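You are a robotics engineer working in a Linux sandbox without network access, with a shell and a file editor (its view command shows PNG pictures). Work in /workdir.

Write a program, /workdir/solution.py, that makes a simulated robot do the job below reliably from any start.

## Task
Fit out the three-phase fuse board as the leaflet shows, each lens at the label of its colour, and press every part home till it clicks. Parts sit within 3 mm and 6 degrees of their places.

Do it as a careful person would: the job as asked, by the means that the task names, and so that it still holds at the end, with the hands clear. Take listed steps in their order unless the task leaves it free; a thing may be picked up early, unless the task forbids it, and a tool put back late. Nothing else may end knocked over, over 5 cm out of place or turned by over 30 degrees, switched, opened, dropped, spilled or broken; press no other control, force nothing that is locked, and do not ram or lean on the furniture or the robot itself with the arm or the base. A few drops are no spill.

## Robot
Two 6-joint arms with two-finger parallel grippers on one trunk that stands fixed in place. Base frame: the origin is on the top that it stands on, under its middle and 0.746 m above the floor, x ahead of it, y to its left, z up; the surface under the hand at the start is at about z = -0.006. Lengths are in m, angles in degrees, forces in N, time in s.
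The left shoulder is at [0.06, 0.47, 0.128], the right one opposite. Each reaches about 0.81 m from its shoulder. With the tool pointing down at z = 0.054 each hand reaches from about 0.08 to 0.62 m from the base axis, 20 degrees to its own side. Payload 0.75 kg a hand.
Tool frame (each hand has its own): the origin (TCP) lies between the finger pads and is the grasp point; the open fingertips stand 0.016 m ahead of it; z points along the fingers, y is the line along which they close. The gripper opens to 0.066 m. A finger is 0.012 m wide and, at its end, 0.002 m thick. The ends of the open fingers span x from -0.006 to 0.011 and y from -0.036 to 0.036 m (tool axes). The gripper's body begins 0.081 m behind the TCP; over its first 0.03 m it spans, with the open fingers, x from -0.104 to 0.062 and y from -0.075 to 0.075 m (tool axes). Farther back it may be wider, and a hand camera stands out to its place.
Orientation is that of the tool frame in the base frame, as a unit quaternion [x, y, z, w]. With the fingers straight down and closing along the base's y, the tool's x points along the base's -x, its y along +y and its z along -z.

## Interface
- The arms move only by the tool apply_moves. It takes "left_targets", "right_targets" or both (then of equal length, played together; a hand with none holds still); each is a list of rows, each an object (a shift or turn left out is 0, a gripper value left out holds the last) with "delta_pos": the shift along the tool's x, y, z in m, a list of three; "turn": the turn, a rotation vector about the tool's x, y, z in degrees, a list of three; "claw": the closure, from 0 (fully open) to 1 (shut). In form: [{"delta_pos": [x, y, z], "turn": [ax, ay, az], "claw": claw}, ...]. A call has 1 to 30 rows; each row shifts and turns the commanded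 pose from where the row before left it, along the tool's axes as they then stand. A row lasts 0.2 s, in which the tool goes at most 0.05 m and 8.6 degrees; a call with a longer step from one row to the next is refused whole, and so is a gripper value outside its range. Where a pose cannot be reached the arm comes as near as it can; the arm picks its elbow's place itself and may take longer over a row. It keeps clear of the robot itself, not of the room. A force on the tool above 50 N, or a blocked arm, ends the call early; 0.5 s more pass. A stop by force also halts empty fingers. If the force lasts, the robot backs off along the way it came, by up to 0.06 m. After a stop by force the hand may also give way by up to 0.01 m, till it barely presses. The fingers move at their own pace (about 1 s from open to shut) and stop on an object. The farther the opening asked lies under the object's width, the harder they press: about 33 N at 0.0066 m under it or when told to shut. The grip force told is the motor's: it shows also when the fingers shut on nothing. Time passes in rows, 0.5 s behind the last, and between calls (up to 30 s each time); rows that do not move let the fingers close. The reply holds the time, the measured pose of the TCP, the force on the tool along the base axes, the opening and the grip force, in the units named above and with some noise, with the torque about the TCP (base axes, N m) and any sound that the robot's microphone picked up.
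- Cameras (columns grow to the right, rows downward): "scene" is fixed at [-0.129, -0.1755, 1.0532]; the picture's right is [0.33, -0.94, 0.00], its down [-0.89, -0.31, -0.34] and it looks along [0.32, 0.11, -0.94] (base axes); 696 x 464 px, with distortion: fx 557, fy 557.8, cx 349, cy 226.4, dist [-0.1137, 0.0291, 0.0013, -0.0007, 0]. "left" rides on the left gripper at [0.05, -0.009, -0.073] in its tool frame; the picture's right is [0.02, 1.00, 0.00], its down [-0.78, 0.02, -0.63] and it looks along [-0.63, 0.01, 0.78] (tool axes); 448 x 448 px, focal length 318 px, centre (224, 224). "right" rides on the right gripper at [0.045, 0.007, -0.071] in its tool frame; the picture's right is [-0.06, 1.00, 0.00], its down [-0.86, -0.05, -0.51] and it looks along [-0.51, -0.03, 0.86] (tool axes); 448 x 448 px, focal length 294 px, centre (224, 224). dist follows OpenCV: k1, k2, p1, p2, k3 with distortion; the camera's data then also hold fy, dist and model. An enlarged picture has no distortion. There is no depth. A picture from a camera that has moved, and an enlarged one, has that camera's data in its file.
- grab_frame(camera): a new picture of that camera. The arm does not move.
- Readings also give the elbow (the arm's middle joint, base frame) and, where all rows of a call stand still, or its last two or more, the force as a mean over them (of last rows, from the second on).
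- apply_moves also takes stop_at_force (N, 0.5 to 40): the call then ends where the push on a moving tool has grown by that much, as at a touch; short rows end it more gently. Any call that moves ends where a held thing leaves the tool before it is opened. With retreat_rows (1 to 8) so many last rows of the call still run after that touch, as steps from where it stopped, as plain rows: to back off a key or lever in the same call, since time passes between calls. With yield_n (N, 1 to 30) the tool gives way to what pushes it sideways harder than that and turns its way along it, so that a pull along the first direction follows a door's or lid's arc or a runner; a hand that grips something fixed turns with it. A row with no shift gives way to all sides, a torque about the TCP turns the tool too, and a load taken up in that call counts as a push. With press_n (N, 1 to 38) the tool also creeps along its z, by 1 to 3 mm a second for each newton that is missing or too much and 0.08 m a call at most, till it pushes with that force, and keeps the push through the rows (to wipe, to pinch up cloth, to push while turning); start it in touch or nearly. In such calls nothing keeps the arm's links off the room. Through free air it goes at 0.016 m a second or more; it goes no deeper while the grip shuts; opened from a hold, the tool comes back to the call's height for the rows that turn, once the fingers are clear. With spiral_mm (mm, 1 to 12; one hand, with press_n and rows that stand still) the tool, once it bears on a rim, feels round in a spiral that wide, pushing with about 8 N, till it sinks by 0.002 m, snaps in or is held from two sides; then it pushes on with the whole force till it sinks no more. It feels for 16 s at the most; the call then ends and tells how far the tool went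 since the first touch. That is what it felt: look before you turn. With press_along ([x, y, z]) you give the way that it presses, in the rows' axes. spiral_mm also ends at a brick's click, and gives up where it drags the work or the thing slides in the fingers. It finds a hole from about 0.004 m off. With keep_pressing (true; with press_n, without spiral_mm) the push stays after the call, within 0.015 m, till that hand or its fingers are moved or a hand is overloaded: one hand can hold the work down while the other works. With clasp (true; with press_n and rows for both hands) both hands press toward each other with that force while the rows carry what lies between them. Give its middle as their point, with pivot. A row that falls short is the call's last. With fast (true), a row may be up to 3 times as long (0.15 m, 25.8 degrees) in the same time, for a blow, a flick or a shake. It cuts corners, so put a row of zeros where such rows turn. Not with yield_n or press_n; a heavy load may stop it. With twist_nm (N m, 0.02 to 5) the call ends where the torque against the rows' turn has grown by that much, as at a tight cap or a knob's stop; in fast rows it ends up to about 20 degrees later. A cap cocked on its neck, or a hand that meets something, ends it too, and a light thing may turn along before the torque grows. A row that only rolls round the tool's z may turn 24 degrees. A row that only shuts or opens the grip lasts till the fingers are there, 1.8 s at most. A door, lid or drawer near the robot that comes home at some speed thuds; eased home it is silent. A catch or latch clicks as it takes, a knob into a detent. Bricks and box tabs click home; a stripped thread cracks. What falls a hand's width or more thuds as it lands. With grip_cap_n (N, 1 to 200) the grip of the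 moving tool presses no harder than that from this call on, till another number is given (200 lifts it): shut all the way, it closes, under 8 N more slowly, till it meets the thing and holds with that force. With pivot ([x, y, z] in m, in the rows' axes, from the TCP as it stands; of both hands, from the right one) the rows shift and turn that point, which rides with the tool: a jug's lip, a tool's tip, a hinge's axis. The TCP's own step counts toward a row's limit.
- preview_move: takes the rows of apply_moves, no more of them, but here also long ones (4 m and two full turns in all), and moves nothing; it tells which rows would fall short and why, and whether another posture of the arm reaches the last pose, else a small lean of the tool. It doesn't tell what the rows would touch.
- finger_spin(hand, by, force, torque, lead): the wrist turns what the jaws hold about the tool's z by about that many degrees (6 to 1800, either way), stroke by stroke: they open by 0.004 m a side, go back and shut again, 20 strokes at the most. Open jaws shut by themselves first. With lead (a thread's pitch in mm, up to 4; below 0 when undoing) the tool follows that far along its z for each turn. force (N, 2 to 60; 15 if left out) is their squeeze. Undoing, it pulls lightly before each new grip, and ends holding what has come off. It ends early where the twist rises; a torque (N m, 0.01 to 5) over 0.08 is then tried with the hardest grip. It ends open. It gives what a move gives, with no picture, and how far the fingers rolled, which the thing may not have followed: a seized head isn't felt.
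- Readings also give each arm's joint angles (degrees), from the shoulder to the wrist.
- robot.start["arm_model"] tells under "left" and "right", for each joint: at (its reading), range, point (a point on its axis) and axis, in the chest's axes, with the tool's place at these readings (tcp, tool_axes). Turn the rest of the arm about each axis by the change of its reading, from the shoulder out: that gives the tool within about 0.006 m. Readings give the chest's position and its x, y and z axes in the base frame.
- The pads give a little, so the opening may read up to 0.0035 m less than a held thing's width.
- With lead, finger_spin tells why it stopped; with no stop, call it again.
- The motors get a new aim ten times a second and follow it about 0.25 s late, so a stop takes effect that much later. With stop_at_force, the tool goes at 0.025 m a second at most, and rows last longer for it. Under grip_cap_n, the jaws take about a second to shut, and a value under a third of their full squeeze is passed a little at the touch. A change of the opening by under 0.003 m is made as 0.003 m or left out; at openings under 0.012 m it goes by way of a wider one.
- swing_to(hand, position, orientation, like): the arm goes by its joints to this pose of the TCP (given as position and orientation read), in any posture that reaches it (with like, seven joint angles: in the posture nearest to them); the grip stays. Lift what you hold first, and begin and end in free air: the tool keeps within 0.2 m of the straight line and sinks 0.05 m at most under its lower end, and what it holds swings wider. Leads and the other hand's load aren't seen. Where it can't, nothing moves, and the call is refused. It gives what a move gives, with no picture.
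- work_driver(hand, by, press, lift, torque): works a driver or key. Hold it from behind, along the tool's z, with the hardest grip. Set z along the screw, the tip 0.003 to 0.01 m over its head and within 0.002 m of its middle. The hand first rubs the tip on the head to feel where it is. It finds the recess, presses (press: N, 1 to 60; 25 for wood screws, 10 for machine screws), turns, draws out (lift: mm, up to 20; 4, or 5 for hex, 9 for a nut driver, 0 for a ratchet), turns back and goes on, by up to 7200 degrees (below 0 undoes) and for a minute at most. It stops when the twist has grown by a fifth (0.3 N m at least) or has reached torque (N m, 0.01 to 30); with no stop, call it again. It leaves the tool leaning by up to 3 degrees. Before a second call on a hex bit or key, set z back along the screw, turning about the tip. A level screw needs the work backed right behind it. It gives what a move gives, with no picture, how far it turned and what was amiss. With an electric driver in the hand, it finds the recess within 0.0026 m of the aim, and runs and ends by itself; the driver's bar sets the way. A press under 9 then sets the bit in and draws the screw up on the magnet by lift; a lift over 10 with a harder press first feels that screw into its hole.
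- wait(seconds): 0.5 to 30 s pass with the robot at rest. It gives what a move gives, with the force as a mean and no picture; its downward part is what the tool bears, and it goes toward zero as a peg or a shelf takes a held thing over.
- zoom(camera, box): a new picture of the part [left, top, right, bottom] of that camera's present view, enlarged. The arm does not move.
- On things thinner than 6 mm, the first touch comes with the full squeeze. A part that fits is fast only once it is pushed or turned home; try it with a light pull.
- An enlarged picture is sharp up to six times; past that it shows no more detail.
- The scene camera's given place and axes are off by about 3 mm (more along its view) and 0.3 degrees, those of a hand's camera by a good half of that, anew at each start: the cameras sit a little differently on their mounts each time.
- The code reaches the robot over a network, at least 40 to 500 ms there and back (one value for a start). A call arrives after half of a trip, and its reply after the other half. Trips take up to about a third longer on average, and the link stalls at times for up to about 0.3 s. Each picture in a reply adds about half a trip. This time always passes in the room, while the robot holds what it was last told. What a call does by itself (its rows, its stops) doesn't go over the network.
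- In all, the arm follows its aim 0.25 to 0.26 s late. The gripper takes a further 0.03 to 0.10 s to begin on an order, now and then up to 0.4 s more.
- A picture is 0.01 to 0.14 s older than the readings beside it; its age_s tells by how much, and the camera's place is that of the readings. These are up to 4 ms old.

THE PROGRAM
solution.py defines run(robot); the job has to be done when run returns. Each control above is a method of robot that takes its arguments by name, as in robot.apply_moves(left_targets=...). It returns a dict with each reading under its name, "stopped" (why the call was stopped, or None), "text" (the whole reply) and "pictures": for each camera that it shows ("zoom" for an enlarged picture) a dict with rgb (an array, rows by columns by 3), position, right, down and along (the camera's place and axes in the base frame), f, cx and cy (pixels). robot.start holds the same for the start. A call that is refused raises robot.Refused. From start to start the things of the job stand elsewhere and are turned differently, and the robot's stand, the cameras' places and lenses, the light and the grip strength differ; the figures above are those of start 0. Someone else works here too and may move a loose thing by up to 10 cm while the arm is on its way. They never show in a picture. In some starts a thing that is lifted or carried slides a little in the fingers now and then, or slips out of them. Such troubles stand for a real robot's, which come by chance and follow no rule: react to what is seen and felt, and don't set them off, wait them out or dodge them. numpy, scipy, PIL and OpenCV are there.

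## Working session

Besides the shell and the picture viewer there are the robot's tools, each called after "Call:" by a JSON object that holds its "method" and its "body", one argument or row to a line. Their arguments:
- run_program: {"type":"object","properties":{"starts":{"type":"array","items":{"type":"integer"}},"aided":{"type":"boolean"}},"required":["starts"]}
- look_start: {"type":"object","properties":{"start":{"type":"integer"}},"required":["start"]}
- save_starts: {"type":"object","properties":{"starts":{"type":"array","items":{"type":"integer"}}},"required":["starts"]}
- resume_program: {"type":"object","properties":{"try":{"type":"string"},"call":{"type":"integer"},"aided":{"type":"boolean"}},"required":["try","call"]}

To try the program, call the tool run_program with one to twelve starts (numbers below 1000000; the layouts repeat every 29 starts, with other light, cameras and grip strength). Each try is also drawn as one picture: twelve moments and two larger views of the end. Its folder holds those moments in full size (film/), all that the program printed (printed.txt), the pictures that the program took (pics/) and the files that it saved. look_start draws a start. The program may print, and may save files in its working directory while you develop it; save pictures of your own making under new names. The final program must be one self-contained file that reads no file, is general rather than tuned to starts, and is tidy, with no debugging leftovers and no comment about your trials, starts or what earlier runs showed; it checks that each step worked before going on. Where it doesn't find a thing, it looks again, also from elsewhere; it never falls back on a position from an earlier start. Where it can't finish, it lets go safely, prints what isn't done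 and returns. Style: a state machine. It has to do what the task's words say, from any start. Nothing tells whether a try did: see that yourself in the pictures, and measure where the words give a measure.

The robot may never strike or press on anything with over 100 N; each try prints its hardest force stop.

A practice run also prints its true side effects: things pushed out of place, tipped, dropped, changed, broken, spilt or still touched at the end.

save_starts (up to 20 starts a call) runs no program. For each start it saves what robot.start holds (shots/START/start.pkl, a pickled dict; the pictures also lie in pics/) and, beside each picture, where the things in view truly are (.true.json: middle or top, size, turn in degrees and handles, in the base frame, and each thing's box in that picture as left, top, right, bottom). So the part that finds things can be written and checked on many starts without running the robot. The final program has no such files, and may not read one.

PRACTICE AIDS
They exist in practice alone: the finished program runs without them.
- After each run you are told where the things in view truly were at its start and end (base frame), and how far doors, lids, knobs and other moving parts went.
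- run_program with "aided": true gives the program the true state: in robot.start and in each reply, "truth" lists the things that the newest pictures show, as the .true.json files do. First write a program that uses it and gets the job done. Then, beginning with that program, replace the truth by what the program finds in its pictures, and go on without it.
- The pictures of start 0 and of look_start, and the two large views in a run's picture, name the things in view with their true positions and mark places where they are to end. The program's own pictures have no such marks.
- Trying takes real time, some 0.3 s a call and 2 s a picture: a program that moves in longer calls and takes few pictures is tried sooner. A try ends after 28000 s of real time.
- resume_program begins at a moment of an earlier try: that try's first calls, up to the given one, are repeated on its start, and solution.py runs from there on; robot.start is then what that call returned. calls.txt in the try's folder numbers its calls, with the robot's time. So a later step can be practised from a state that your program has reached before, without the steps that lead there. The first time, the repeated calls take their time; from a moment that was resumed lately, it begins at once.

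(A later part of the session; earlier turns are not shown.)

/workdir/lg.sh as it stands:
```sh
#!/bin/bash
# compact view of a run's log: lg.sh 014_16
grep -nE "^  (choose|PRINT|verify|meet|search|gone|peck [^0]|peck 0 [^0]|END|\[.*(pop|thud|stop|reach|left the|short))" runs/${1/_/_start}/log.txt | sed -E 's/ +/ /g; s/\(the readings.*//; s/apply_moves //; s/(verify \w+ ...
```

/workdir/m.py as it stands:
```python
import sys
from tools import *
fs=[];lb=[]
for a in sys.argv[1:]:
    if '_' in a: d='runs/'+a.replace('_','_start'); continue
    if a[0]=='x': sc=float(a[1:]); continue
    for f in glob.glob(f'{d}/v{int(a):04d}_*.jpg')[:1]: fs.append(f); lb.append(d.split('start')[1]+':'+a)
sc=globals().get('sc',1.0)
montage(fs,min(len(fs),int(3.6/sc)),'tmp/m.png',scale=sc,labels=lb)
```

Call:
{"method": "run_program", "body": {
  "starts": [1,2,3,5,6,7,8,10,11,12,13,28],
  "aided": true
}}

```text
start 1: the program ran to its end; ended at 836 s after 538 calls; force stops 0; side effects: none; picture: runs/015_start1/film.png
truly, at the start (base frame, m): porcelain fuse base middle [0.416, 0.356, 0.024], turned 4.0 degrees; porcelain fuse base middle [0.373, 0.273, 0.02], turned 82.0 degrees; porcelain fuse base middle [0.434, 0.195, 0.022], turned 113.0 degrees; panel lamp body middle [0.445, -0.176, 0.028], turned -52.0 degrees; panel lamp body middle [0.441, -0.297, 0.028], turned 20.0 degrees; porcelain fuse carrier middle [0.301, 0.39, 0.02], turned 55.0 degrees; porcelain fuse carrier middle [0.175, 0.334, 0.013], turned 141.0 degrees; porcelain fuse carrier middle [0.287, 0.186, 0.02], turned -56.0 degrees; lamp lens middle [0.292, -0.266, 0.018], turned -65.0 degrees; lamp lens middle [0.3, -0.169, 0.018], turned -170.0 degrees; lamp lens middle [0.231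, -0.286, 0.018], turned -168.0 degrees; three-phase fuse board middle [0.341, 0.032, 0.027], turned -89.0 degrees; fuse board kit board middle [0.341, 0.032, 0.012], turned -89.0 degrees; fuse board leaflet middle [0.598, 0.035, 0.136], turned -89.0 degrees; yellow link plug middle [0.197, 0.542, -0.002], turned 95.0 degrees; yellow link lead middle [0.258, 0.582, -0.005]
truly, at the end (base frame, m): porcelain fuse base middle [0.314, -0.04, 0.057], turned -89.0 degrees; porcelain fuse base middle [0.313, 0.103, 0.057], turned -90.0 degrees; porcelain fuse base middle [0.313, 0.032, 0.057], turned 91.0 degrees; panel lamp body middle [0.393, 0.032, 0.048], turned -142.0 degrees; panel lamp body middle [0.394, -0.039, 0.048], turned -82.0 degrees; panel lamp body middle [0.393, 0.104, 0.048], turned 133.0 degrees; porcelain fuse carrier middle [0.313, 0.103, 0.08], turned -90.0 degrees; porcelain fuse carrier middle [0.314, 0.032, 0.08], turned -89.0 degrees; porcelain fuse carrier middle [0.314, -0.04, 0.08], turned 91.0 degrees; lamp lens middle [0.393, 0.104, 0.071], turned -63.0 degrees; lamp lens middle [0.393, 0.032, 0.071], turned 146.0 degrees; lamp lens middle [0.394, -0.039, 0.071], turned -162.0 degrees; yellow link plug middle [0.263, -0.52, -0.002], turned 121.0 degrees; yellow link plug middle [0.197, 0.542, -0.002], turned 95.0 degrees; yellow link plug middle [0.271, -0.554, -0.002], turned 133.0 degrees; yellow link lead middle [0.326, -0.489, -0.005]

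start 2: the program ran to its end; ended at 742 s after 448 calls; force stops 0; side effects: none; picture: runs/015_start2/film.png
truly, at the start (base frame, m): porcelain fuse base middle [0.46, 0.248, 0.02], turned -61.0 degrees; porcelain fuse base middle [0.203, -0.031, 0.026], turned 179.0 degrees; porcelain fuse base middle [0.368, 0.152, 0.025], turned 76.0 degrees; panel lamp body middle [0.399, -0.245, 0.032], turned 148.0 degrees; panel lamp body middle [0.42, -0.42, 0.032], turned -166.0 degrees; panel lamp body middle [0.396, -0.331, 0.032], turned 65.0 degrees; porcelain fuse carrier middle [0.324, 0.263, 0.025], turned 25.0 degrees; porcelain fuse carrier middle [0.246, 0.25, 0.025], turned 164.0 degrees; porcelain fuse carrier middle [0.277, 0.124, 0.031], turned 4.0 degrees; lamp lens middle [0.298, -0.245, 0.022], turned -157.0 degrees; lamp lens middle [0.174, -0.379, 0.022], turned -6.0 degrees; lamp lens middle [0.262, -0.279, 0.022], turned -52.0 degrees; three-phase fuse board middle [0.321, -0.06, 0.031], turned -94.0 degrees; fuse board kit board middle [0.321, -0.06, 0.017], turned -94.0 degrees; fuse board leaflet middle [0.572, -0.113, 0.124], turned -91.0 degrees; yellow link plug middle [0.258, 0.425, 0.004], turned 110.0 degrees
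truly, at the end (base frame, m): porcelain fuse base middle [0.295, -0.058, 0.059], turned -93.0 degrees; porcelain fuse base middle [0.29, -0.125, 0.059], turned -94.0 degrees; porcelain fuse base middle [0.299, 0.009, 0.059], turned 87.0 degrees; panel lamp body middle [0.369, -0.063, 0.05], turned 145.0 degrees; panel lamp body middle [0.365, -0.13, 0.05], turned -156.0 degrees; panel lamp body middle [0.373, 0.004, 0.05], turned 163.0 degrees; porcelain fuse carrier middle [0.29, -0.125, 0.081], turned 86.0 degrees; porcelain fuse carrier middle [0.295, -0.058, 0.08], turned 87.0 degrees; porcelain fuse carrier middle [0.299, 0.009, 0.08], turned -93.0 degrees; lamp lens middle [0.373, 0.004, 0.072], turned -131.0 degrees; lamp lens middle [0.369, -0.063, 0.072], turned 124.0 degrees; lamp lens middle [0.365, -0.13, 0.072], turned -57.0 degrees; yellow link plug middle [0.258, 0.425, 0.004], turned 110.0 degrees; yellow link plug middle [0.253, 0.53, 0.004], turned 52.0 degrees; yellow link lead middle [0.326, 0.466, 0.001]; yellow link plug middle [0.198, -0.583, 0.004], turned 29.0 degrees

start 3: the program ran to its end; ended at 682 s after 473 calls; force stops 0; side effects: none; picture: runs/015_start3/film.png
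truly, at the start (base frame, m): porcelain fuse base middle [0.463, 0.438, 0.012], turned 56.0 degrees; porcelain fuse base middle [0.429, 0.253, 0.017], turned 110.0 degrees; panel lamp body middle [0.419, -0.111, 0.025], turned 69.0 degrees; panel lamp body middle [0.427, -0.19, 0.024], turned 7.0 degrees; panel lamp body middle [0.465, -0.279, 0.013], turned -111.0 degrees; porcelain fuse carrier middle [0.312, 0.373, 0.017], turned 14.0 degrees; porcelain fuse carrier middle [0.209, 0.422, 0.017], turned -20.0 degrees; porcelain fuse carrier middle [0.308, 0.259, 0.017], turned -54.0 degrees; lamp lens middle [0.23, -0.135, 0.014], turned 66.0 degrees; lamp lens middle [0.276, -0.253, 0.014], turned 5.0 degrees; lamp lens middle [0.316, -0.105, 0.014], turned 178.0 degrees; three-phase fuse board middle [0.336, 0.096, 0.023], turned -89.0 degrees; fuse board kit board middle [0.336, 0.096, 0.009], turned -89.0 degrees; fuse board leaflet middle [0.602, 0.157, 0.117], turned -85.0 degrees; yellow link plug middle [0.252, 0.607, -0.004], turned 118.0 degrees
truly, at the end (base frame, m): porcelain fuse base middle [0.308, 0.163, 0.051], turned -89.0 degrees; porcelain fuse base middle [0.31, 0.027, 0.051], turned -89.0 degrees; porcelain fuse base middle [0.309, 0.095, 0.051], turned -89.0 degrees; panel lamp body middle [0.384, 0.096, 0.043], turned 112.0 degrees; panel lamp body middle [0.386, 0.028, 0.043], turned 112.0 degrees; panel lamp body middle [0.383, 0.164, 0.043], turned 172.0 degrees; porcelain fuse carrier middle [0.308, 0.163, 0.073], turned 91.0 degrees; porcelain fuse carrier middle [0.31, 0.027, 0.073], turned 91.0 degrees; porcelain fuse carrier middle [0.309, 0.095, 0.073], turned 91.0 degrees; lamp lens middle [0.383, 0.164, 0.065], turned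 -10.0 degrees; lamp lens middle [0.384, 0.096, 0.065], turned -56.0 degrees; lamp lens middle [0.386, 0.028, 0.065], turned -124.0 degrees; yellow link plug middle [0.246, -0.479, -0.004], turned 100.0 degrees; yellow link plug middle [0.234, -0.446, -0.004], turned 94.0 degrees; yellow link lead middle [0.308, -0.439, -0.005]; yellow link plug middle [0.252, 0.607, -0.004], turned 118.0 degrees

start 5: the program ran to its end; ended at 942 s after 680 calls; force stops 4, the hardest at 54 N; side effects: none; picture: runs/015_start5/film.png
truly, at the start (base frame, m): porcelain fuse base middle [0.287, 0.297, 0.026], turned -82.0 degrees; porcelain fuse base middle [0.176, 0.24, 0.026], turned 150.0 degrees; porcelain fuse base middle [0.356, 0.132, 0.028], turned -120.0 degrees; panel lamp body middle [0.444, -0.213, 0.033], turned 141.0 degrees; panel lamp body middle [0.499, -0.365, 0.032], turned 112.0 degrees; panel lamp body middle [0.367, -0.377, 0.032], turned -106.0 degrees; porcelain fuse carrier middle [0.255, 0.211, 0.025], turned 75.0 degrees; porcelain fuse carrier middle [0.385, 0.359, 0.017], turned 80.0 degrees; porcelain fuse carrier middle [0.257, 0.113, 0.031], turned -165.0 degrees; lamp lens middle [0.312, -0.265, 0.022], turned 127.0 degrees; lamp lens middle [0.261, -0.403, 0.022], turned -79.0 degrees; lamp lens middle [0.276, -0.35, 0.022], turned 148.0 degrees; three-phase fuse board middle [0.336, -0.062, 0.031], turned -81.0 degrees; fuse board kit board middle [0.336, -0.062, 0.017], turned -81.0 degrees; fuse board leaflet middle [0.588, -0.053, 0.14], turned -80.0 degrees; yellow link plug middle [0.179, 0.422, 0.003], turned 101.0 degrees
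truly, at the end (base frame, m): porcelain fuse base middle [0.308, -0.066, 0.06], turned -80.0 degrees; porcelain fuse base middle [0.32, -0.135, 0.06], turned -80.0 degrees; porcelain fuse base middle [0.297, 0.002, 0.06], turned 99.0 degrees; panel lamp body middle [0.373, 0.015, 0.051], turned 147.0 degrees; panel lamp body middle [0.384, -0.053, 0.051], turned 143.0 degrees; panel lamp body middle [0.396, -0.122, 0.051], turned -84.0 degrees; porcelain fuse carrier middle [0.319, -0.135, 0.082], turned 100.0 degrees; porcelain fuse carrier middle [0.308, -0.066, 0.082], turned 100.0 degrees; porcelain fuse carrier middle [0.297, 0.003, 0.082], turned -81.0 degrees; lamp lens middle [0.373, 0.015, 0.073], turned -179.0 degrees; lamp lens middle [0.384, -0.053, 0.073], turned -66.0 degrees; lamp lens middle [0.396, -0.122, 0.073], turned 167.0 degrees; yellow link lead middle [0.252, 0.47, 0.001]; yellow link plug middle [0.183, 0.5, 0.003], turned 124.0 degrees; yellow link plug middle [0.179, 0.422, 0.003], turned 101.0 degrees; yellow link plug middle [0.36, -0.559, 0.003], turned 107.0 degrees

start 6: the program ran to its end; ended at 720 s after 465 calls; force stops 0; side effects: none; picture: runs/015_start6/film.png
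truly, at the start (base frame, m): porcelain fuse base middle [0.364, 0.215, 0.021], turned -13.0 degrees; porcelain fuse base middle [0.392, 0.108, 0.028], turned -93.0 degrees; porcelain fuse base middle [0.442, 0.034, 0.025], turned 31.0 degrees; panel lamp body middle [0.439, -0.324, 0.032], turned -35.0 degrees; panel lamp body middle [0.409, -0.524, 0.021], turned -62.0 degrees; panel lamp body middle [0.167, -0.209, 0.021], turned 34.0 degrees; porcelain fuse carrier middle [0.52, 0.166, 0.014], turned 140.0 degrees; porcelain fuse carrier middle [0.27, 0.25, 0.014], turned -94.0 degrees; porcelain fuse carrier middle [0.338, 0.053, 0.025], turned 140.0 degrees; lamp lens middle [0.21, -0.377, 0.023], turned -99.0 degrees; lamp lens middle [0.286, -0.308, 0.023], turned 45.0 degrees; lamp lens middle [0.249, -0.459, 0.023], turned 43.0 degrees; three-phase fuse board middle [0.326, -0.141, 0.032], turned -93.0 degrees; fuse board kit board middle [0.326, -0.141, 0.017], turned -93.0 degrees; fuse board leaflet middle [0.589, -0.151, 0.138], turned -93.0 degrees; yellow link lead middle [0.27, 0.338, 0.001]
truly, at the end (base frame, m): porcelain fuse base middle [0.303, -0.07, 0.06], turned -93.0 degrees; porcelain fuse base middle [0.295, -0.209, 0.06], turned 87.0 degrees; porcelain fuse base middle [0.299, -0.14, 0.06], turned -93.0 degrees; panel lamp body middle [0.38, -0.075, 0.052], turned -70.0 degrees; panel lamp body middle [0.376, -0.144, 0.052], turned 85.0 degrees; panel lamp body middle [0.372, -0.213, 0.052], turned 31.0 degrees; porcelain fuse carrier middle [0.299, -0.14, 0.083], turned 87.0 degrees; porcelain fuse carrier middle [0.295, -0.209, 0.083], turned 87.0 degrees; porcelain fuse carrier middle [0.303, -0.07, 0.083], turned 87.0 degrees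; lamp lens middle [0.38, -0.075, 0.074], turned -103.0 degrees; lamp lens middle [0.376, -0.144, 0.074], turned -3.0 degrees; lamp lens middle [0.372, -0.213, 0.074], turned 40.0 degrees; yellow link plug middle [0.289, 0.416, 0.004], turned 14.0 degrees; yellow link plug middle [0.183, 0.388, 0.004], turned 50.0 degrees; yellow link lead middle [0.27, 0.338, 0.001]; yellow link plug middle [0.131, -0.608, 0.004], turned 98.0 degrees

start 7: the program ran to its end; ended at 636 s after 492 calls; force stops 0; side effects: none; picture: runs/015_start7/film.png
truly, at the start (base frame, m): porcelain fuse base middle [0.156, 0.161, 0.012], turned 11.0 degrees; porcelain fuse base middle [0.465, 0.206, 0.019], turned 69.0 degrees; porcelain fuse base middle [0.408, 0.02, 0.024], turned 86.0 degrees; panel lamp body middle [0.445, -0.232, 0.03], turned -105.0 degrees; panel lamp body middle [0.202, -0.327, 0.03], turned -50.0 degrees; panel lamp body middle [0.305, -0.374, 0.03], turned -108.0 degrees; porcelain fuse carrier middle [0.239, 0.223, 0.024], turned 1.0 degrees; porcelain fuse carrier middle [0.362, 0.251, 0.018], turned 112.0 degrees; porcelain fuse carrier middle [0.27, 0.052, 0.029], turned 85.0 degrees; lamp lens middle [0.213, -0.415, 0.021], turned -82.0 degrees; lamp lens middle [0.307, -0.291, 0.021], turned -98.0 degrees; lamp lens middle [0.214, -0.48, 0.021], turned 99.0 degrees; three-phase fuse board middle [0.32, -0.128, 0.03], turned -89.0 degrees; fuse board kit board middle [0.32, -0.128, 0.016], turned -89.0 degrees; fuse board leaflet middle [0.58, -0.111, 0.14], turned -90.0 degrees; yellow link lead middle [0.291, 0.362, 0.0]
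truly, at the end (base frame, m): porcelain fuse base middle [0.294, -0.196, 0.058], turned -89.0 degrees; porcelain fuse base middle [0.292, -0.061, 0.058], turned 92.0 degrees; porcelain fuse base middle [0.293, -0.129, 0.058], turned -89.0 degrees; panel lamp body middle [0.368, -0.127, 0.049], turned -164.0 degrees; panel lamp body middle [0.369, -0.195, 0.049], turned -49.0 degrees; panel lamp body middle [0.367, -0.06, 0.049], turned -138.0 degrees; porcelain fuse carrier middle [0.239, 0.223, 0.024], turned 1.0 degrees; porcelain fuse carrier middle [0.294, -0.196, 0.08], turned 91.0 degrees; porcelain fuse carrier middle [0.292, -0.061, 0.079], turned -88.0 degrees; lamp lens middle [0.213, -0.415, 0.021], turned -82.0 degrees; lamp lens middle [0.307, -0.291, 0.021], turned -98.0 degrees; lamp lens middle [0.214, -0.48, 0.021], turned 99.0 degrees; yellow link plug middle [0.24, 0.419, 0.003], turned 64.0 degrees; yellow link plug middle [0.213, 0.389, 0.003], turned 61.0 degrees; yellow link lead middle [0.291, 0.362, 0.0]; yellow link lead middle [0.286, -0.617, 0.0]

start 8: the program ran to its end; ended at 912 s after 542 calls; force stops 0; side effects: none; picture: runs/015_start8/film.png
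truly, at the start (base frame, m): porcelain fuse base middle [0.427, 0.357, 0.009], turned 170.0 degrees; porcelain fuse base middle [0.243, 0.347, 0.007], turned -91.0 degrees; porcelain fuse base middle [0.392, 0.15, 0.021], turned 149.0 degrees; panel lamp body middle [0.447, -0.198, 0.025], turned 40.0 degrees; panel lamp body middle [0.357, -0.418, 0.014], turned -59.0 degrees; panel lamp body middle [0.449, -0.362, 0.025], turned 75.0 degrees; porcelain fuse carrier middle [0.178, -0.036, 0.007], turned 41.0 degrees; porcelain fuse carrier middle [0.299, 0.125, 0.018], turned -79.0 degrees; lamp lens middle [0.219, -0.296, 0.016], turned 115.0 degrees; lamp lens middle [0.319, -0.234, 0.016], turned 163.0 degrees; lamp lens middle [0.22, -0.4, 0.016], turned 109.0 degrees; three-phase fuse board middle [0.338, -0.039, 0.025], turned -91.0 degrees; fuse board kit board middle [0.338, -0.039, 0.01], turned -91.0 degrees; fuse board leaflet middle [0.605, -0.067, 0.12], turned -93.0 degrees; yellow link lead middle [0.286, 0.472, -0.006]; yellow link plug middle [0.203, 0.443, -0.003], turned 114.0 degrees
truly, at the end (base frame, m): porcelain fuse base middle [0.311, -0.039, 0.053], turned 90.0 degrees; porcelain fuse base middle [0.31, -0.109, 0.053], turned -91.0 degrees; porcelain fuse base middle [0.312, 0.03, 0.053], turned 90.0 degrees; panel lamp body middle [0.389, 0.029, 0.045], turned -19.0 degrees; panel lamp body middle [0.388, -0.109, 0.045], turned 61.0 degrees; porcelain fuse carrier middle [0.31, -0.109, 0.076], turned 89.0 degrees; porcelain fuse carrier middle [0.311, -0.039, 0.076], turned 90.0 degrees; porcelain fuse carrier middle [0.312, 0.03, 0.076], turned -90.0 degrees; lamp lens middle [0.388, -0.04, 0.067], turned 159.0 degrees; lamp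 lens middle [0.388, -0.109, 0.067], turned 110.0 degrees; yellow link plug middle [0.244, 0.494, -0.003], turned 32.0 degrees; yellow link plug middle [0.203, 0.443, -0.003], turned 114.0 degrees; yellow link lead middle [0.286, 0.472, -0.006]; yellow link lead middle [0.254, -0.533, -0.006]; yellow link plug middle [0.188, -0.535, -0.003], turned 119.0 degrees; yellow link plug middle [0.172, -0.572, -0.003], turned 109.0 degrees

start 10: the program ran to its end; ended at 847 s after 567 calls; force stops 0; side effects: none; picture: runs/015_start10/film.png
truly, at the start (base frame, m): porcelain fuse base middle [0.392, 0.405, 0.028], turned 155.0 degrees; porcelain fuse base middle [0.471, 0.43, 0.02], turned 110.0 degrees; porcelain fuse base middle [0.387, 0.28, 0.028], turned -27.0 degrees; panel lamp body middle [0.422, -0.124, 0.032], turned 117.0 degrees; panel lamp body middle [0.354, -0.302, 0.02], turned 34.0 degrees; panel lamp body middle [0.392, -0.279, 0.033], turned -21.0 degrees; porcelain fuse carrier middle [0.247, 0.48, 0.019], turned 37.0 degrees; porcelain fuse carrier middle [0.257, 0.369, 0.025], turned -86.0 degrees; porcelain fuse carrier middle [0.266, 0.272, 0.031], turned -148.0 degrees; lamp lens middle [0.292, -0.094, 0.022], turned -85.0 degrees; lamp lens middle [0.293, -0.183, 0.022], turned 170.0 degrees; three-phase fuse board middle [0.331, 0.084, 0.031], turned -88.0 degrees; fuse board kit board middle [0.331, 0.084, 0.016], turned -88.0 degrees; fuse board leaflet middle [0.605, 0.016, 0.13], turned -88.0 degrees; yellow link lead middle [0.241, 0.577, 0.001]; yellow link plug middle [0.155, 0.572, 0.002], turned 69.0 degrees
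truly, at the end (base frame, m): porcelain fuse base middle [0.306, 0.011, 0.06], turned 92.0 degrees; porcelain fuse base middle [0.303, 0.082, 0.06], turned -89.0 degrees; porcelain fuse base middle [0.301, 0.152, 0.06], turned -88.0 degrees; panel lamp body middle [0.382, 0.084, 0.051], turned 178.0 degrees; panel lamp body middle [0.379, 0.155, 0.051], turned -77.0 degrees; panel lamp body middle [0.384, 0.014, 0.051], turned 71.0 degrees; porcelain fuse carrier middle [0.305, 0.011, 0.083], turned 92.0 degrees; porcelain fuse carrier middle [0.301, 0.152, 0.084], turned 92.0 degrees; porcelain fuse carrier middle [0.303, 0.082, 0.083], turned 91.0 degrees; lamp lens middle [0.379, 0.155, 0.074], turned 71.0 degrees; lamp lens middle [0.382, 0.084, 0.074], turned 98.0 degrees; lamp lens middle [0.384, 0.014, 0.074], turned 166.0 degrees; yellow link plug middle [0.22, -0.421, 0.002], turned 141.0 degrees; yellow link plug middle [0.254, -0.404, 0.003], turned 61.0 degrees; yellow link lead middle [0.301, -0.408, 0.001]; yellow link lead middle [0.241, 0.577, 0.001]

start 11: the program ran to its end; ended at 765 s after 539 calls; force stops 2, the hardest at 50 N; side effects: none; picture: runs/015_start11/film.png
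truly, at the start (base frame, m): porcelain fuse base middle [0.374, 0.27, 0.019], turned 146.0 degrees; porcelain fuse base middle [0.333, 0.17, 0.024], turned -91.0 degrees; porcelain fuse base middle [0.368, 0.076, 0.027], turned -120.0 degrees; panel lamp body middle [0.363, -0.262, 0.031], turned -9.0 degrees; panel lamp body middle [0.517, -0.356, 0.019], turned -156.0 degrees; panel lamp body middle [0.384, -0.416, 0.031], turned 57.0 degrees; porcelain fuse carrier middle [0.467, 0.204, 0.013], turned -175.0 degrees; porcelain fuse carrier middle [0.16, 0.198, 0.013], turned -180.0 degrees; porcelain fuse carrier middle [0.302, 0.043, 0.024], turned -94.0 degrees; lamp lens middle [0.279, -0.358, 0.021], turned 130.0 degrees; lamp lens middle [0.325, -0.492, 0.01], turned 81.0 degrees; lamp lens middle [0.32, -0.303, 0.021], turned 102.0 degrees; three-phase fuse board middle [0.352, -0.107, 0.03], turned -84.0 degrees; fuse board kit board middle [0.352, -0.107, 0.016], turned -84.0 degrees; fuse board leaflet middle [0.605, -0.086, 0.126], turned -88.0 degrees; yellow link lead middle [0.265, 0.353, 0.0]
truly, at the end (base frame, m): porcelain fuse base middle [0.319, -0.042, 0.058], turned -85.0 degrees; porcelain fuse base middle [0.332, -0.177, 0.058], turned -85.0 degrees; porcelain fuse base middle [0.325, -0.109, 0.058], turned -85.0 degrees; panel lamp body middle [0.394, -0.035, 0.049], turned -3.0 degrees; panel lamp body middle [0.4, -0.102, 0.049], turned 46.0 degrees; panel lamp body middle [0.407, -0.169, 0.049], turned 65.0 degrees; porcelain fuse carrier middle [0.326, -0.109, 0.079], turned -85.0 degrees; porcelain fuse carrier middle [0.332, -0.177, 0.08], turned 95.0 degrees; porcelain fuse carrier middle [0.319, -0.042, 0.079], turned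 95.0 degrees; lamp lens middle [0.394, -0.035, 0.071], turned -107.0 degrees; lamp lens middle [0.4, -0.102, 0.071], turned 28.0 degrees; lamp lens middle [0.407, -0.169, 0.071], turned 104.0 degrees; yellow link plug middle [0.242, 0.417, 0.003], turned 66.0 degrees; yellow link plug middle [0.176, 0.384, 0.003], turned 63.0 degrees; yellow link lead middle [0.265, 0.353, 0.0]; yellow link plug middle [0.237, -0.64, 0.003], turned 116.0 degrees

start 12: the program ran to its end; ended at 705 s after 452 calls; force stops 0; side effects: none; picture: runs/015_start12/film.png
truly, at the start (base frame, m): porcelain fuse base middle [0.48, 0.24, 0.01], turned -141.0 degrees; porcelain fuse base middle [0.385, 0.148, 0.022], turned -99.0 degrees; porcelain fuse base middle [0.367, 0.069, 0.019], turned 99.0 degrees; panel lamp body middle [0.501, -0.323, 0.026], turned 42.0 degrees; panel lamp body middle [0.263, -0.222, 0.026], turned -153.0 degrees; panel lamp body middle [0.551, -0.405, 0.015], turned 56.0 degrees; porcelain fuse carrier middle [0.319, 0.211, 0.019], turned 6.0 degrees; porcelain fuse carrier middle [0.185, 0.154, 0.014], turned 107.0 degrees; porcelain fuse carrier middle [0.292, 0.039, 0.025], turned -168.0 degrees; lamp lens middle [0.326, -0.332, 0.016], turned 106.0 degrees; lamp lens middle [0.365, -0.539, 0.005], turned 49.0 degrees; lamp lens middle [0.322, -0.426, 0.016], turned 169.0 degrees; three-phase fuse board middle [0.369, -0.136, 0.025], turned -83.0 degrees; fuse board kit board middle [0.369, -0.136, 0.011], turned -83.0 degrees; fuse board leaflet middle [0.623, -0.101, 0.121], turned -83.0 degrees; yellow link plug middle [0.216, 0.335, -0.002], turned 109.0 degrees
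truly, at the end (base frame, m): porcelain fuse base middle [0.343, -0.138, 0.053], turned 97.0 degrees; porcelain fuse base middle [0.351, -0.206, 0.053], turned 97.0 degrees; porcelain fuse base middle [0.335, -0.071, 0.053], turned 97.0 degrees; panel lamp body middle [0.41, -0.062, 0.045], turned 49.0 degrees; panel lamp body middle [0.426, -0.197, 0.045], turned -146.0 degrees; panel lamp body middle [0.418, -0.13, 0.045], turned 63.0 degrees; porcelain fuse carrier middle [0.343, -0.138, 0.075], turned -83.0 degrees; porcelain fuse carrier middle [0.336, -0.071, 0.076], turned 97.0 degrees; porcelain fuse carrier middle [0.351, -0.206, 0.075], turned -83.0 degrees; lamp lens middle [0.41, -0.062, 0.066], turned -126.0 degrees; lamp lens middle [0.418, -0.13, 0.066], turned 56.0 degrees; lamp lens middle [0.426, -0.197, 0.066], turned 176.0 degrees; yellow link lead middle [0.271, 0.396, -0.005]; yellow link plug middle [0.216, 0.335, -0.002], turned 109.0 degrees; yellow link plug middle [0.289, -0.688, -0.002], turned 65.0 degrees; yellow link plug middle [0.295, -0.734, -0.002], turned 68.0 degrees

start 13: the program ran to its end; ended at 808 s after 476 calls; force stops 1, the hardest at 50 N; side effects: none; picture: runs/015_start13/film.png
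truly, at the start (base frame, m): porcelain fuse base middle [0.467, 0.327, 0.014], turned -107.0 degrees; porcelain fuse base middle [0.199, 0.306, 0.015], turned 92.0 degrees; porcelain fuse base middle [0.417, 0.214, 0.022], turned 34.0 degrees; panel lamp body middle [0.462, -0.188, 0.026], turned -175.0 degrees; panel lamp body middle [0.365, -0.377, 0.026], turned 3.0 degrees; panel lamp body middle [0.235, -0.223, 0.026], turned -36.0 degrees; porcelain fuse carrier middle [0.2, 0.247, 0.019], turned 53.0 degrees; porcelain fuse carrier middle [0.349, 0.389, 0.012], turned 10.0 degrees; porcelain fuse carrier middle [0.301, 0.206, 0.019], turned 22.0 degrees; lamp lens middle [0.282, -0.186, 0.017], turned -3.0 degrees; lamp lens middle [0.222, -0.345, 0.017], turned -64.0 degrees; lamp lens middle [0.274, -0.261, 0.017], turned 62.0 degrees; three-phase fuse board middle [0.333, -0.008, 0.026], turned -89.0 degrees; fuse board kit board middle [0.333, -0.008, 0.011], turned -89.0 degrees; fuse board leaflet middle [0.589, -0.004, 0.136], turned -89.0 degrees; yellow link plug middle [0.249, 0.524, -0.003], turned 72.0 degrees
truly, at the end (base frame, m): porcelain fuse base middle [0.305, -0.01, 0.055], turned -89.0 degrees; porcelain fuse base middle [0.306, -0.08, 0.055], turned -88.0 degrees; porcelain fuse base middle [0.304, 0.061, 0.055], turned -89.0 degrees; panel lamp body middle [0.383, -0.008, 0.046], turned 81.0 degrees; panel lamp body middle [0.382, 0.062, 0.046], turned -12.0 degrees; panel lamp body middle [0.385, -0.079, 0.046], turned -35.0 degrees; porcelain fuse carrier middle [0.305, -0.01, 0.078], turned -89.0 degrees; porcelain fuse carrier middle [0.306, -0.08, 0.078], turned 92.0 degrees; porcelain fuse carrier middle [0.303, 0.061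, 0.077], turned -89.0 degrees; lamp lens middle [0.382, 0.062, 0.069], turned -62.0 degrees; lamp lens middle [0.383, -0.008, 0.069], turned -3.0 degrees; lamp lens middle [0.385, -0.079, 0.069], turned 63.0 degrees; yellow link plug middle [0.252, -0.508, -0.003], turned 50.0 degrees; yellow link plug middle [0.249, 0.524, -0.003], turned 72.0 degrees; yellow link plug middle [0.213, 0.556, -0.003], turned 100.0 degrees; yellow link lead middle [0.303, 0.551, -0.005]

start 28: the program ran to its end; ended at 659 s after 469 calls; force stops 0; side effects: none; picture: runs/015_start28/film.png
truly, at the start (base frame, m): porcelain fuse base middle [0.432, 0.297, 0.017], turned -39.0 degrees; porcelain fuse base middle [0.389, 0.191, 0.025], turned 85.0 degrees; porcelain fuse base middle [0.4, 0.122, 0.025], turned 82.0 degrees; panel lamp body middle [0.351, -0.221, 0.031], turned 109.0 degrees; panel lamp body middle [0.196, -0.053, 0.029], turned -56.0 degrees; panel lamp body middle [0.312, -0.305, 0.03], turned 104.0 degrees; porcelain fuse carrier middle [0.28, 0.35, 0.011], turned 31.0 degrees; porcelain fuse carrier middle [0.188, 0.3, 0.011], turned 139.0 degrees; porcelain fuse carrier middle [0.278, 0.137, 0.028], turned -95.0 degrees; lamp lens middle [0.263, -0.211, 0.02], turned 40.0 degrees; lamp lens middle [0.179, -0.445, 0.009], turned 136.0 degrees; lamp lens middle [0.245, -0.284, 0.02], turned 13.0 degrees; three-phase fuse board middle [0.317, -0.047, 0.029], turned -95.0 degrees; fuse board kit board middle [0.317, -0.047, 0.015], turned -95.0 degrees; fuse board leaflet middle [0.573, -0.04, 0.13], turned -99.0 degrees; yellow link plug middle [0.293, 0.43, 0.002], turned 145.0 degrees
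truly, at the end (base frame, m): porcelain fuse base middle [0.291, -0.045, 0.056], turned -94.0 degrees; porcelain fuse base middle [0.285, -0.111, 0.056], turned -95.0 degrees; porcelain fuse base middle [0.297, 0.022, 0.056], turned -95.0 degrees; panel lamp body middle [0.365, -0.051, 0.048], turned 105.0 degrees; panel lamp body middle [0.371, 0.015, 0.048], turned -62.0 degrees; panel lamp body middle [0.359, -0.118, 0.048], turned 174.0 degrees; porcelain fuse carrier middle [0.286, -0.111, 0.077], turned 85.0 degrees; porcelain fuse carrier middle [0.292, -0.045, 0.077], turned 86.0 degrees; porcelain fuse carrier middle [0.297, 0.022, 0.077], turned -95.0 degrees; lamp lens middle [0.371, 0.015, 0.069], turned 124.0 degrees; lamp lens middle [0.365, -0.051, 0.069], turned -120.0 degrees; lamp lens middle [0.359, -0.118, 0.069], turned 9.0 degrees; yellow link plug middle [0.207, 0.48, 0.002], turned 115.0 degrees; yellow link plug middle [0.293, 0.43, 0.002], turned 145.0 degrees; yellow link lead middle [0.3, 0.509, -0.001]; yellow link plug middle [0.178, -0.522, 0.002], turned 26.0 degrees
```

```bash
cd /workdir && for s in 1 2 3 5 6 7 8 10 11 12 13 28; do echo "== $s searches $(grep -c '  search' runs/015_start$s/log.txt) picks $(grep -c 'STATE grasp' runs/015_start$s/log.txt) looks $(grep -c 'STATE approach' runs/015_start$s/log.txt)"; ./lg.sh 015_$s | grep -v -E "choose|search|True|END" | cut -c1-100; done
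```

```text
== 1 searches 3 picks 21 looks 21
295: PRINT align: the fuse carrier does not come over its seat
313: PRINT align: the fuse carrier does not come over its seat
539: [ 498 ["right hand out of reach, approached as far as the arm can: row 1 (row 1: the arm can't 
585: PRINT All twelve parts have clicked home.
== 2 searches 3 picks 14 looks 15
86: peck 1.5 0
92: peck -1.5 0
98: PRINT insert: the fuse base does not enter its seat
484: PRINT All twelve parts have clicked home.
== 3 searches 4 picks 17 looks 18
205: verify lamp False 0.87
242: [ 230 ["right hand out of reach, approached as far as the arm can: row 1 (row 1: the arm can't 
482: [ 444 ["right hand out of reach, approached as far as the arm can: row 1 (row 1: the arm can't 
516: PRINT All twelve parts have clicked home.
== 5 searches 4 picks 17 looks 17
100: peck 1.5 0
107: peck -1.5 0
114: PRINT insert: the fuse base does not enter its seat
145: [ 146 ['stopped in row 6 (left hand): the held thing left the tool; the commanded pose is now t
146: PRINT grasp: the left arm was stopped
239: [ 230 ['stopped in row 1 (right hand): the force on the tool passed its limit at 50 N 
242: verify lamp False 0.92
283: [ 275 ['heard: pop']
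313: peck 1.5 0
320: peck -1.5 0
334: verify lamp False 0.91
386: peck 1.5 0
392: peck -1.5 0
427: peck 1.5 0
433: peck -1.5 0
441: PRINT insert: the fuse carrier does not enter its seat
460: peck 1.5 0
466: peck -1.5 0
473: peck 0 1.2
540: [ 536 ['stopped in row 1 (right hand): the force on the tool passed its limit at 54 N 
543: verify carrier False 0.55
579: [ 575 ['stopped in row 1 (right hand): the force on the tool passed its limit at 50 N 
582: verify lens False 1
620: peck 1.5 0
627: peck -1.5 0
662: [ 660 ['stopped in row 1 (right hand): the force on the tool passed its limit at 50 N 
665: verify lens False 1
679: PRINT All twelve parts have clicked home.
== 6 searches 5 picks 17 looks 18
503: PRINT All twelve parts have clicked home.
== 7 searches 26 picks 11 looks 11
534: PRINT Not fitted (counted from the left): fuse carrier 2, lens 1, lens 2, lens 3
== 8 searches 6 picks 19 looks 21
172: peck 1.5 0
538: peck 1.5 0
582: PRINT All twelve parts have clicked home.
== 10 searches 7 picks 16 looks 17
114: [ 115 ['stopped in row 6 (left hand): the held thing left the tool; the commanded pose is now t
115: PRINT grasp: the left arm was stopped
263: peck 1.5 0
271: peck -1.5 0
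428: peck 1.5 0
434: peck -1.5 0
442: PRINT insert: the fuse carrier does not enter its seat
490: peck 1.5 0
496: peck -1.5 0
506: verify lens False 1
588: PRINT All twelve parts have clicked home.
== 11 searches 3 picks 18 looks 18
166: peck 1.5 0
206: [ 201 ['stopped in row 1 (right hand): the force on the tool passed its limit at 50 N 
209: verify lamp False 0.8
252: verify lamp False 0.76
474: [ 456 ['stopped in row 1 (right hand): the force on the tool passed its limit at 50 N 
504: peck 1.5 0
546: verify lens False 0.91
560: PRINT All twelve parts have clicked home.
== 12 searches 3 picks 17 looks 17
492: PRINT All twelve parts have clicked home.
== 13 searches 3 picks 16 looks 16
164: [ 156 ["right hand out of reach, approached as far as the arm can: row 1 (row 1: the arm can't 
167: verify lamp False 0.9
328: [ 311 ['heard: pop', 'stopped in row 1 (right hand): the force on the tool passed its limit at 
332: verify carrier False 0.69
484: peck 1.5 0
490: peck -1.5 0
503: PRINT All twelve parts have clicked home.
== 28 searches 4 picks 16 looks 16
475: meet y(-1,2)p122 x(0,7)p20 ([58 3 98 39 43 -56] 37.8) ([-46 10 108 -87 60 20] 56.5)
504: PRINT All twelve parts have clicked home.
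```

```bash
cd /workdir && grep -nE "  part|recognise.*0.2[2-6] 0.2[0-4]" runs/015_start7/log.txt | cut -c1-140 | head -30; tail -32 runs/015_start7/log.txt | cut -c1-140 | head -16; ls runs/015_start7 | tail -8
```

```text
31:  recognise carrier 110.3 0.94 142.1 1 [0.24 0.21 0.02]
52:  part lamp None [299 -376 35] 0.29 0.88 lamp 0 [-6.2 -2.2 4.5]
53:  part lamp None [438 -235 33] 1.42 0.83 lamp 0 [-7.1 -3.5 3.4]
54:  part base None [404 16 27] 29.5 1 base 29 [-4.3 -3.6 3.3]
55:  part carrier None [266 48 31] 0.73 0.91 carrier 0 [-3.6 -3.5 1.8]
56:  part base None [460 201 22] 33.4 0.91 base 34 [-5.0 -5.3 3.4]
57:  part lens 1 [300 -290 26] 1.37 1 lens 0 [-7.1 1.1 5.3]
58:  part base None [154 161 16] 29.8 1 base 29 [-2.3 -0.1 3.8]
59:  part carrier None [234 221 26] 110.3 0.94 carrier 111 [-4.6 -1.7 2.1]
60:  part carrier None [357 250 20] 114.0 0.96 carrier 114 [-4.6 -1.4 1.5]
61:  part lamp None [193 -329 34] 4.97 0.77 lamp 0 [-9.1 -1.6 4.0]
62:  part lens 0 [205 -417 28] 0.08 0.99 lens 0 [-7.8 -2.1 6.9]
63:  part lens 2 [205 -482 24] 0.68 1 lens 0 [-8.9 -1.6 3.0]
356:  recognise carrier 110.2 0.95 151.9 1 [0.24 0.23 0.01]
365:  recognise carrier 110.3 0.93 141.7 1 [0.24 0.21 0.02]
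372:  recognise carrier 110.2 0.95 153.7 1 [0.24 0.23 0.01]
381:  recognise carrier 110.2 0.92 137.7 1 [0.24 0.21 0.02]
389:  recognise carrier 110.4 0.92 144.5 1 [0.24 0.23 0.01]
398:  recognise carrier 110.3 0.91 135.0 1 [0.24 0.21 0.02]
405:  recognise carrier 110.6 0.91 133.4 1 [0.24 0.21 0.02]
411:  recognise carrier 111.0 0.95 152.0 1 [0.24 0.23 0.01]
420:  recognise carrier 110.3 0.95 141.3 1 [0.24 0.21 0.02]
432:  recognise carrier 110.6 0.94 150.5 1 [0.24 0.22 0.01]
438:  recognise carrier 110.3 0.93 148.2 1 [0.24 0.22 0.02]
450:  recognise carrier 111.0 0.99 153.2 1 [0.24 0.21 0.02]
462:  recognise carrier 110.9 0.92 147.0 1 [0.24 0.23 0.01]
467:  recognise carrier 110.5 0.92 136.7 1 [0.24 0.21 0.02]
479:  recognise carrier 110.6 0.9 135.8 1 [0.24 0.23 0.01]
483:  recognise carrier 110.6 0.93 147.6 1 [0.24 0.23 0.01]
491:  recognise carrier 110.8 0.99 152.7 1 [0.24 0.21 0.02]
465 t601 STATE choose
465 t601 STATE search
  search [0.24 0.22 0.01] 0 5.39
  recognise carrier 110.3 0.92 137.8 1 [0.24 0.21 0.02]
  recognise lens 104.5 0.07 -43.1 1 [0.24 0.06 0.04]
  recognise base 88.0 0.16 -53.2 0.92 [0.25 0.12 0.02]
  recognise base 90.8 0.32 4.03 0.34 [0.35 0.18 0.02]
  recognise lens 104.7 0.07 -47.4 1 [0.27 0.06 0.04]
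  recognise lens 99.2 0.17 -42.2 0.62 [0.25 0.40 0.01]
  recognise base 93.1 0.39 -5.9 1 [0.26 0.18 0.02]
  recognise base 90.2 0 -0.04 0.04 [0.34 0.06 0.02]
475 t607 STATE choose
475 t607 STATE search
  search [0.24 0.22 0.01] 0 4.06
  recognise carrier 110.4 0.95 138.8 1 [0.24 0.21 0.02]
  recognise lens 99.4 0.21 -47.0 1 [0.24 0.41 0.01]
v0482_zoom.jpg
v0484_scan.jpg
v0485_zoom.jpg
v0486_zoom.jpg
v0487_zoom.jpg
v0488_zoom.jpg
v0489_zoom.jpg
v0490_zoom.jpg
```

```bash
cd /workdir && python3 m.py 015_7 484 485 477; sed -n 1,40p exp/t_plan.py
```

```text
import sys,time; sys.path.insert(0,'/workdir')
from dev import *
np.set_printoptions(precision=2)
class P: pass
def desc(G):
    c=apply(G,PAD)/MM; ax='xyz'[np.abs(G[:3,1]).argmax()]
    return f"{ax}({c[0]:.0f},{c[2]:.0f})p{angle(G[:3,2],-Z):.0f}"
for st in map(int,sys.argv[1:]):
    cal,V,tr=survey(st); b=Bench(cal.arms,cal); off=b.T[:3,3]-trueboard(st)[0][:3,3]
    for t in tr:
        if t['name'] in KIND:
            p=P(); p.kind=KIND[t['name']]; R=rot([0,0,t['yaw']+90])@rot([t['tilt'],0,0]); p.T=pose(R,t['centre']+off-R@b.shapes[p.kind].middle); p.tilt=t['tilt']; b.parts.append(p)
    print('start',st,b.T[:3,3])
    for kind in SOLIDS:
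        t0=time.time(); r=Routes(kind,b,cal.arms); t1=time.time()
        for col,p in enumerate([p for p in b.parts if p.kind==kind][:3]):
            T0=p.T; out=[]
            c,arm,S,G,w=r.best_pick(p,col); p.T=p.T@S; out.append(f'{c:.1f} pick {arm.side[0]} {desc(G)} l{lean(p.T@G):.0f}')
            for _ in range(4):
                o=r.next_steps(p,col,arm,G,w); k=np.argmin([x[0] for x in o])
                if k==0: out.append(f'seat {o[0][0]:.1f}'); break
                if k==1:
                    Q=o[1][1]; tl=angle(Q[:3,2],Z); out.append(f'down {Q[:2,3]} t{tl:.0f} l{lean(Q@G):.0f}')
                    p.T=o[1][2]
                    c,arm,S,G,w=r.best_pick(p,col); p.T=p.T@S; out.append(f'{arm.side[0]} {desc(G)} l{lean(p.T@G):.0f}')
                else:
                    _,M,G2,w=o[2]; out.append(f'HAND l{lean(M@G):.0f}/{lean(M@G2):.0f} {desc(G2)}'); arm=r.other(arm); G=G2
            p.T=T0; print('  ',kind,p.tilt,'c',col,' > '.join(out))
        print('     t',round(t1-t0,1),round(time.time()-t1,1),len(r.releases))
```

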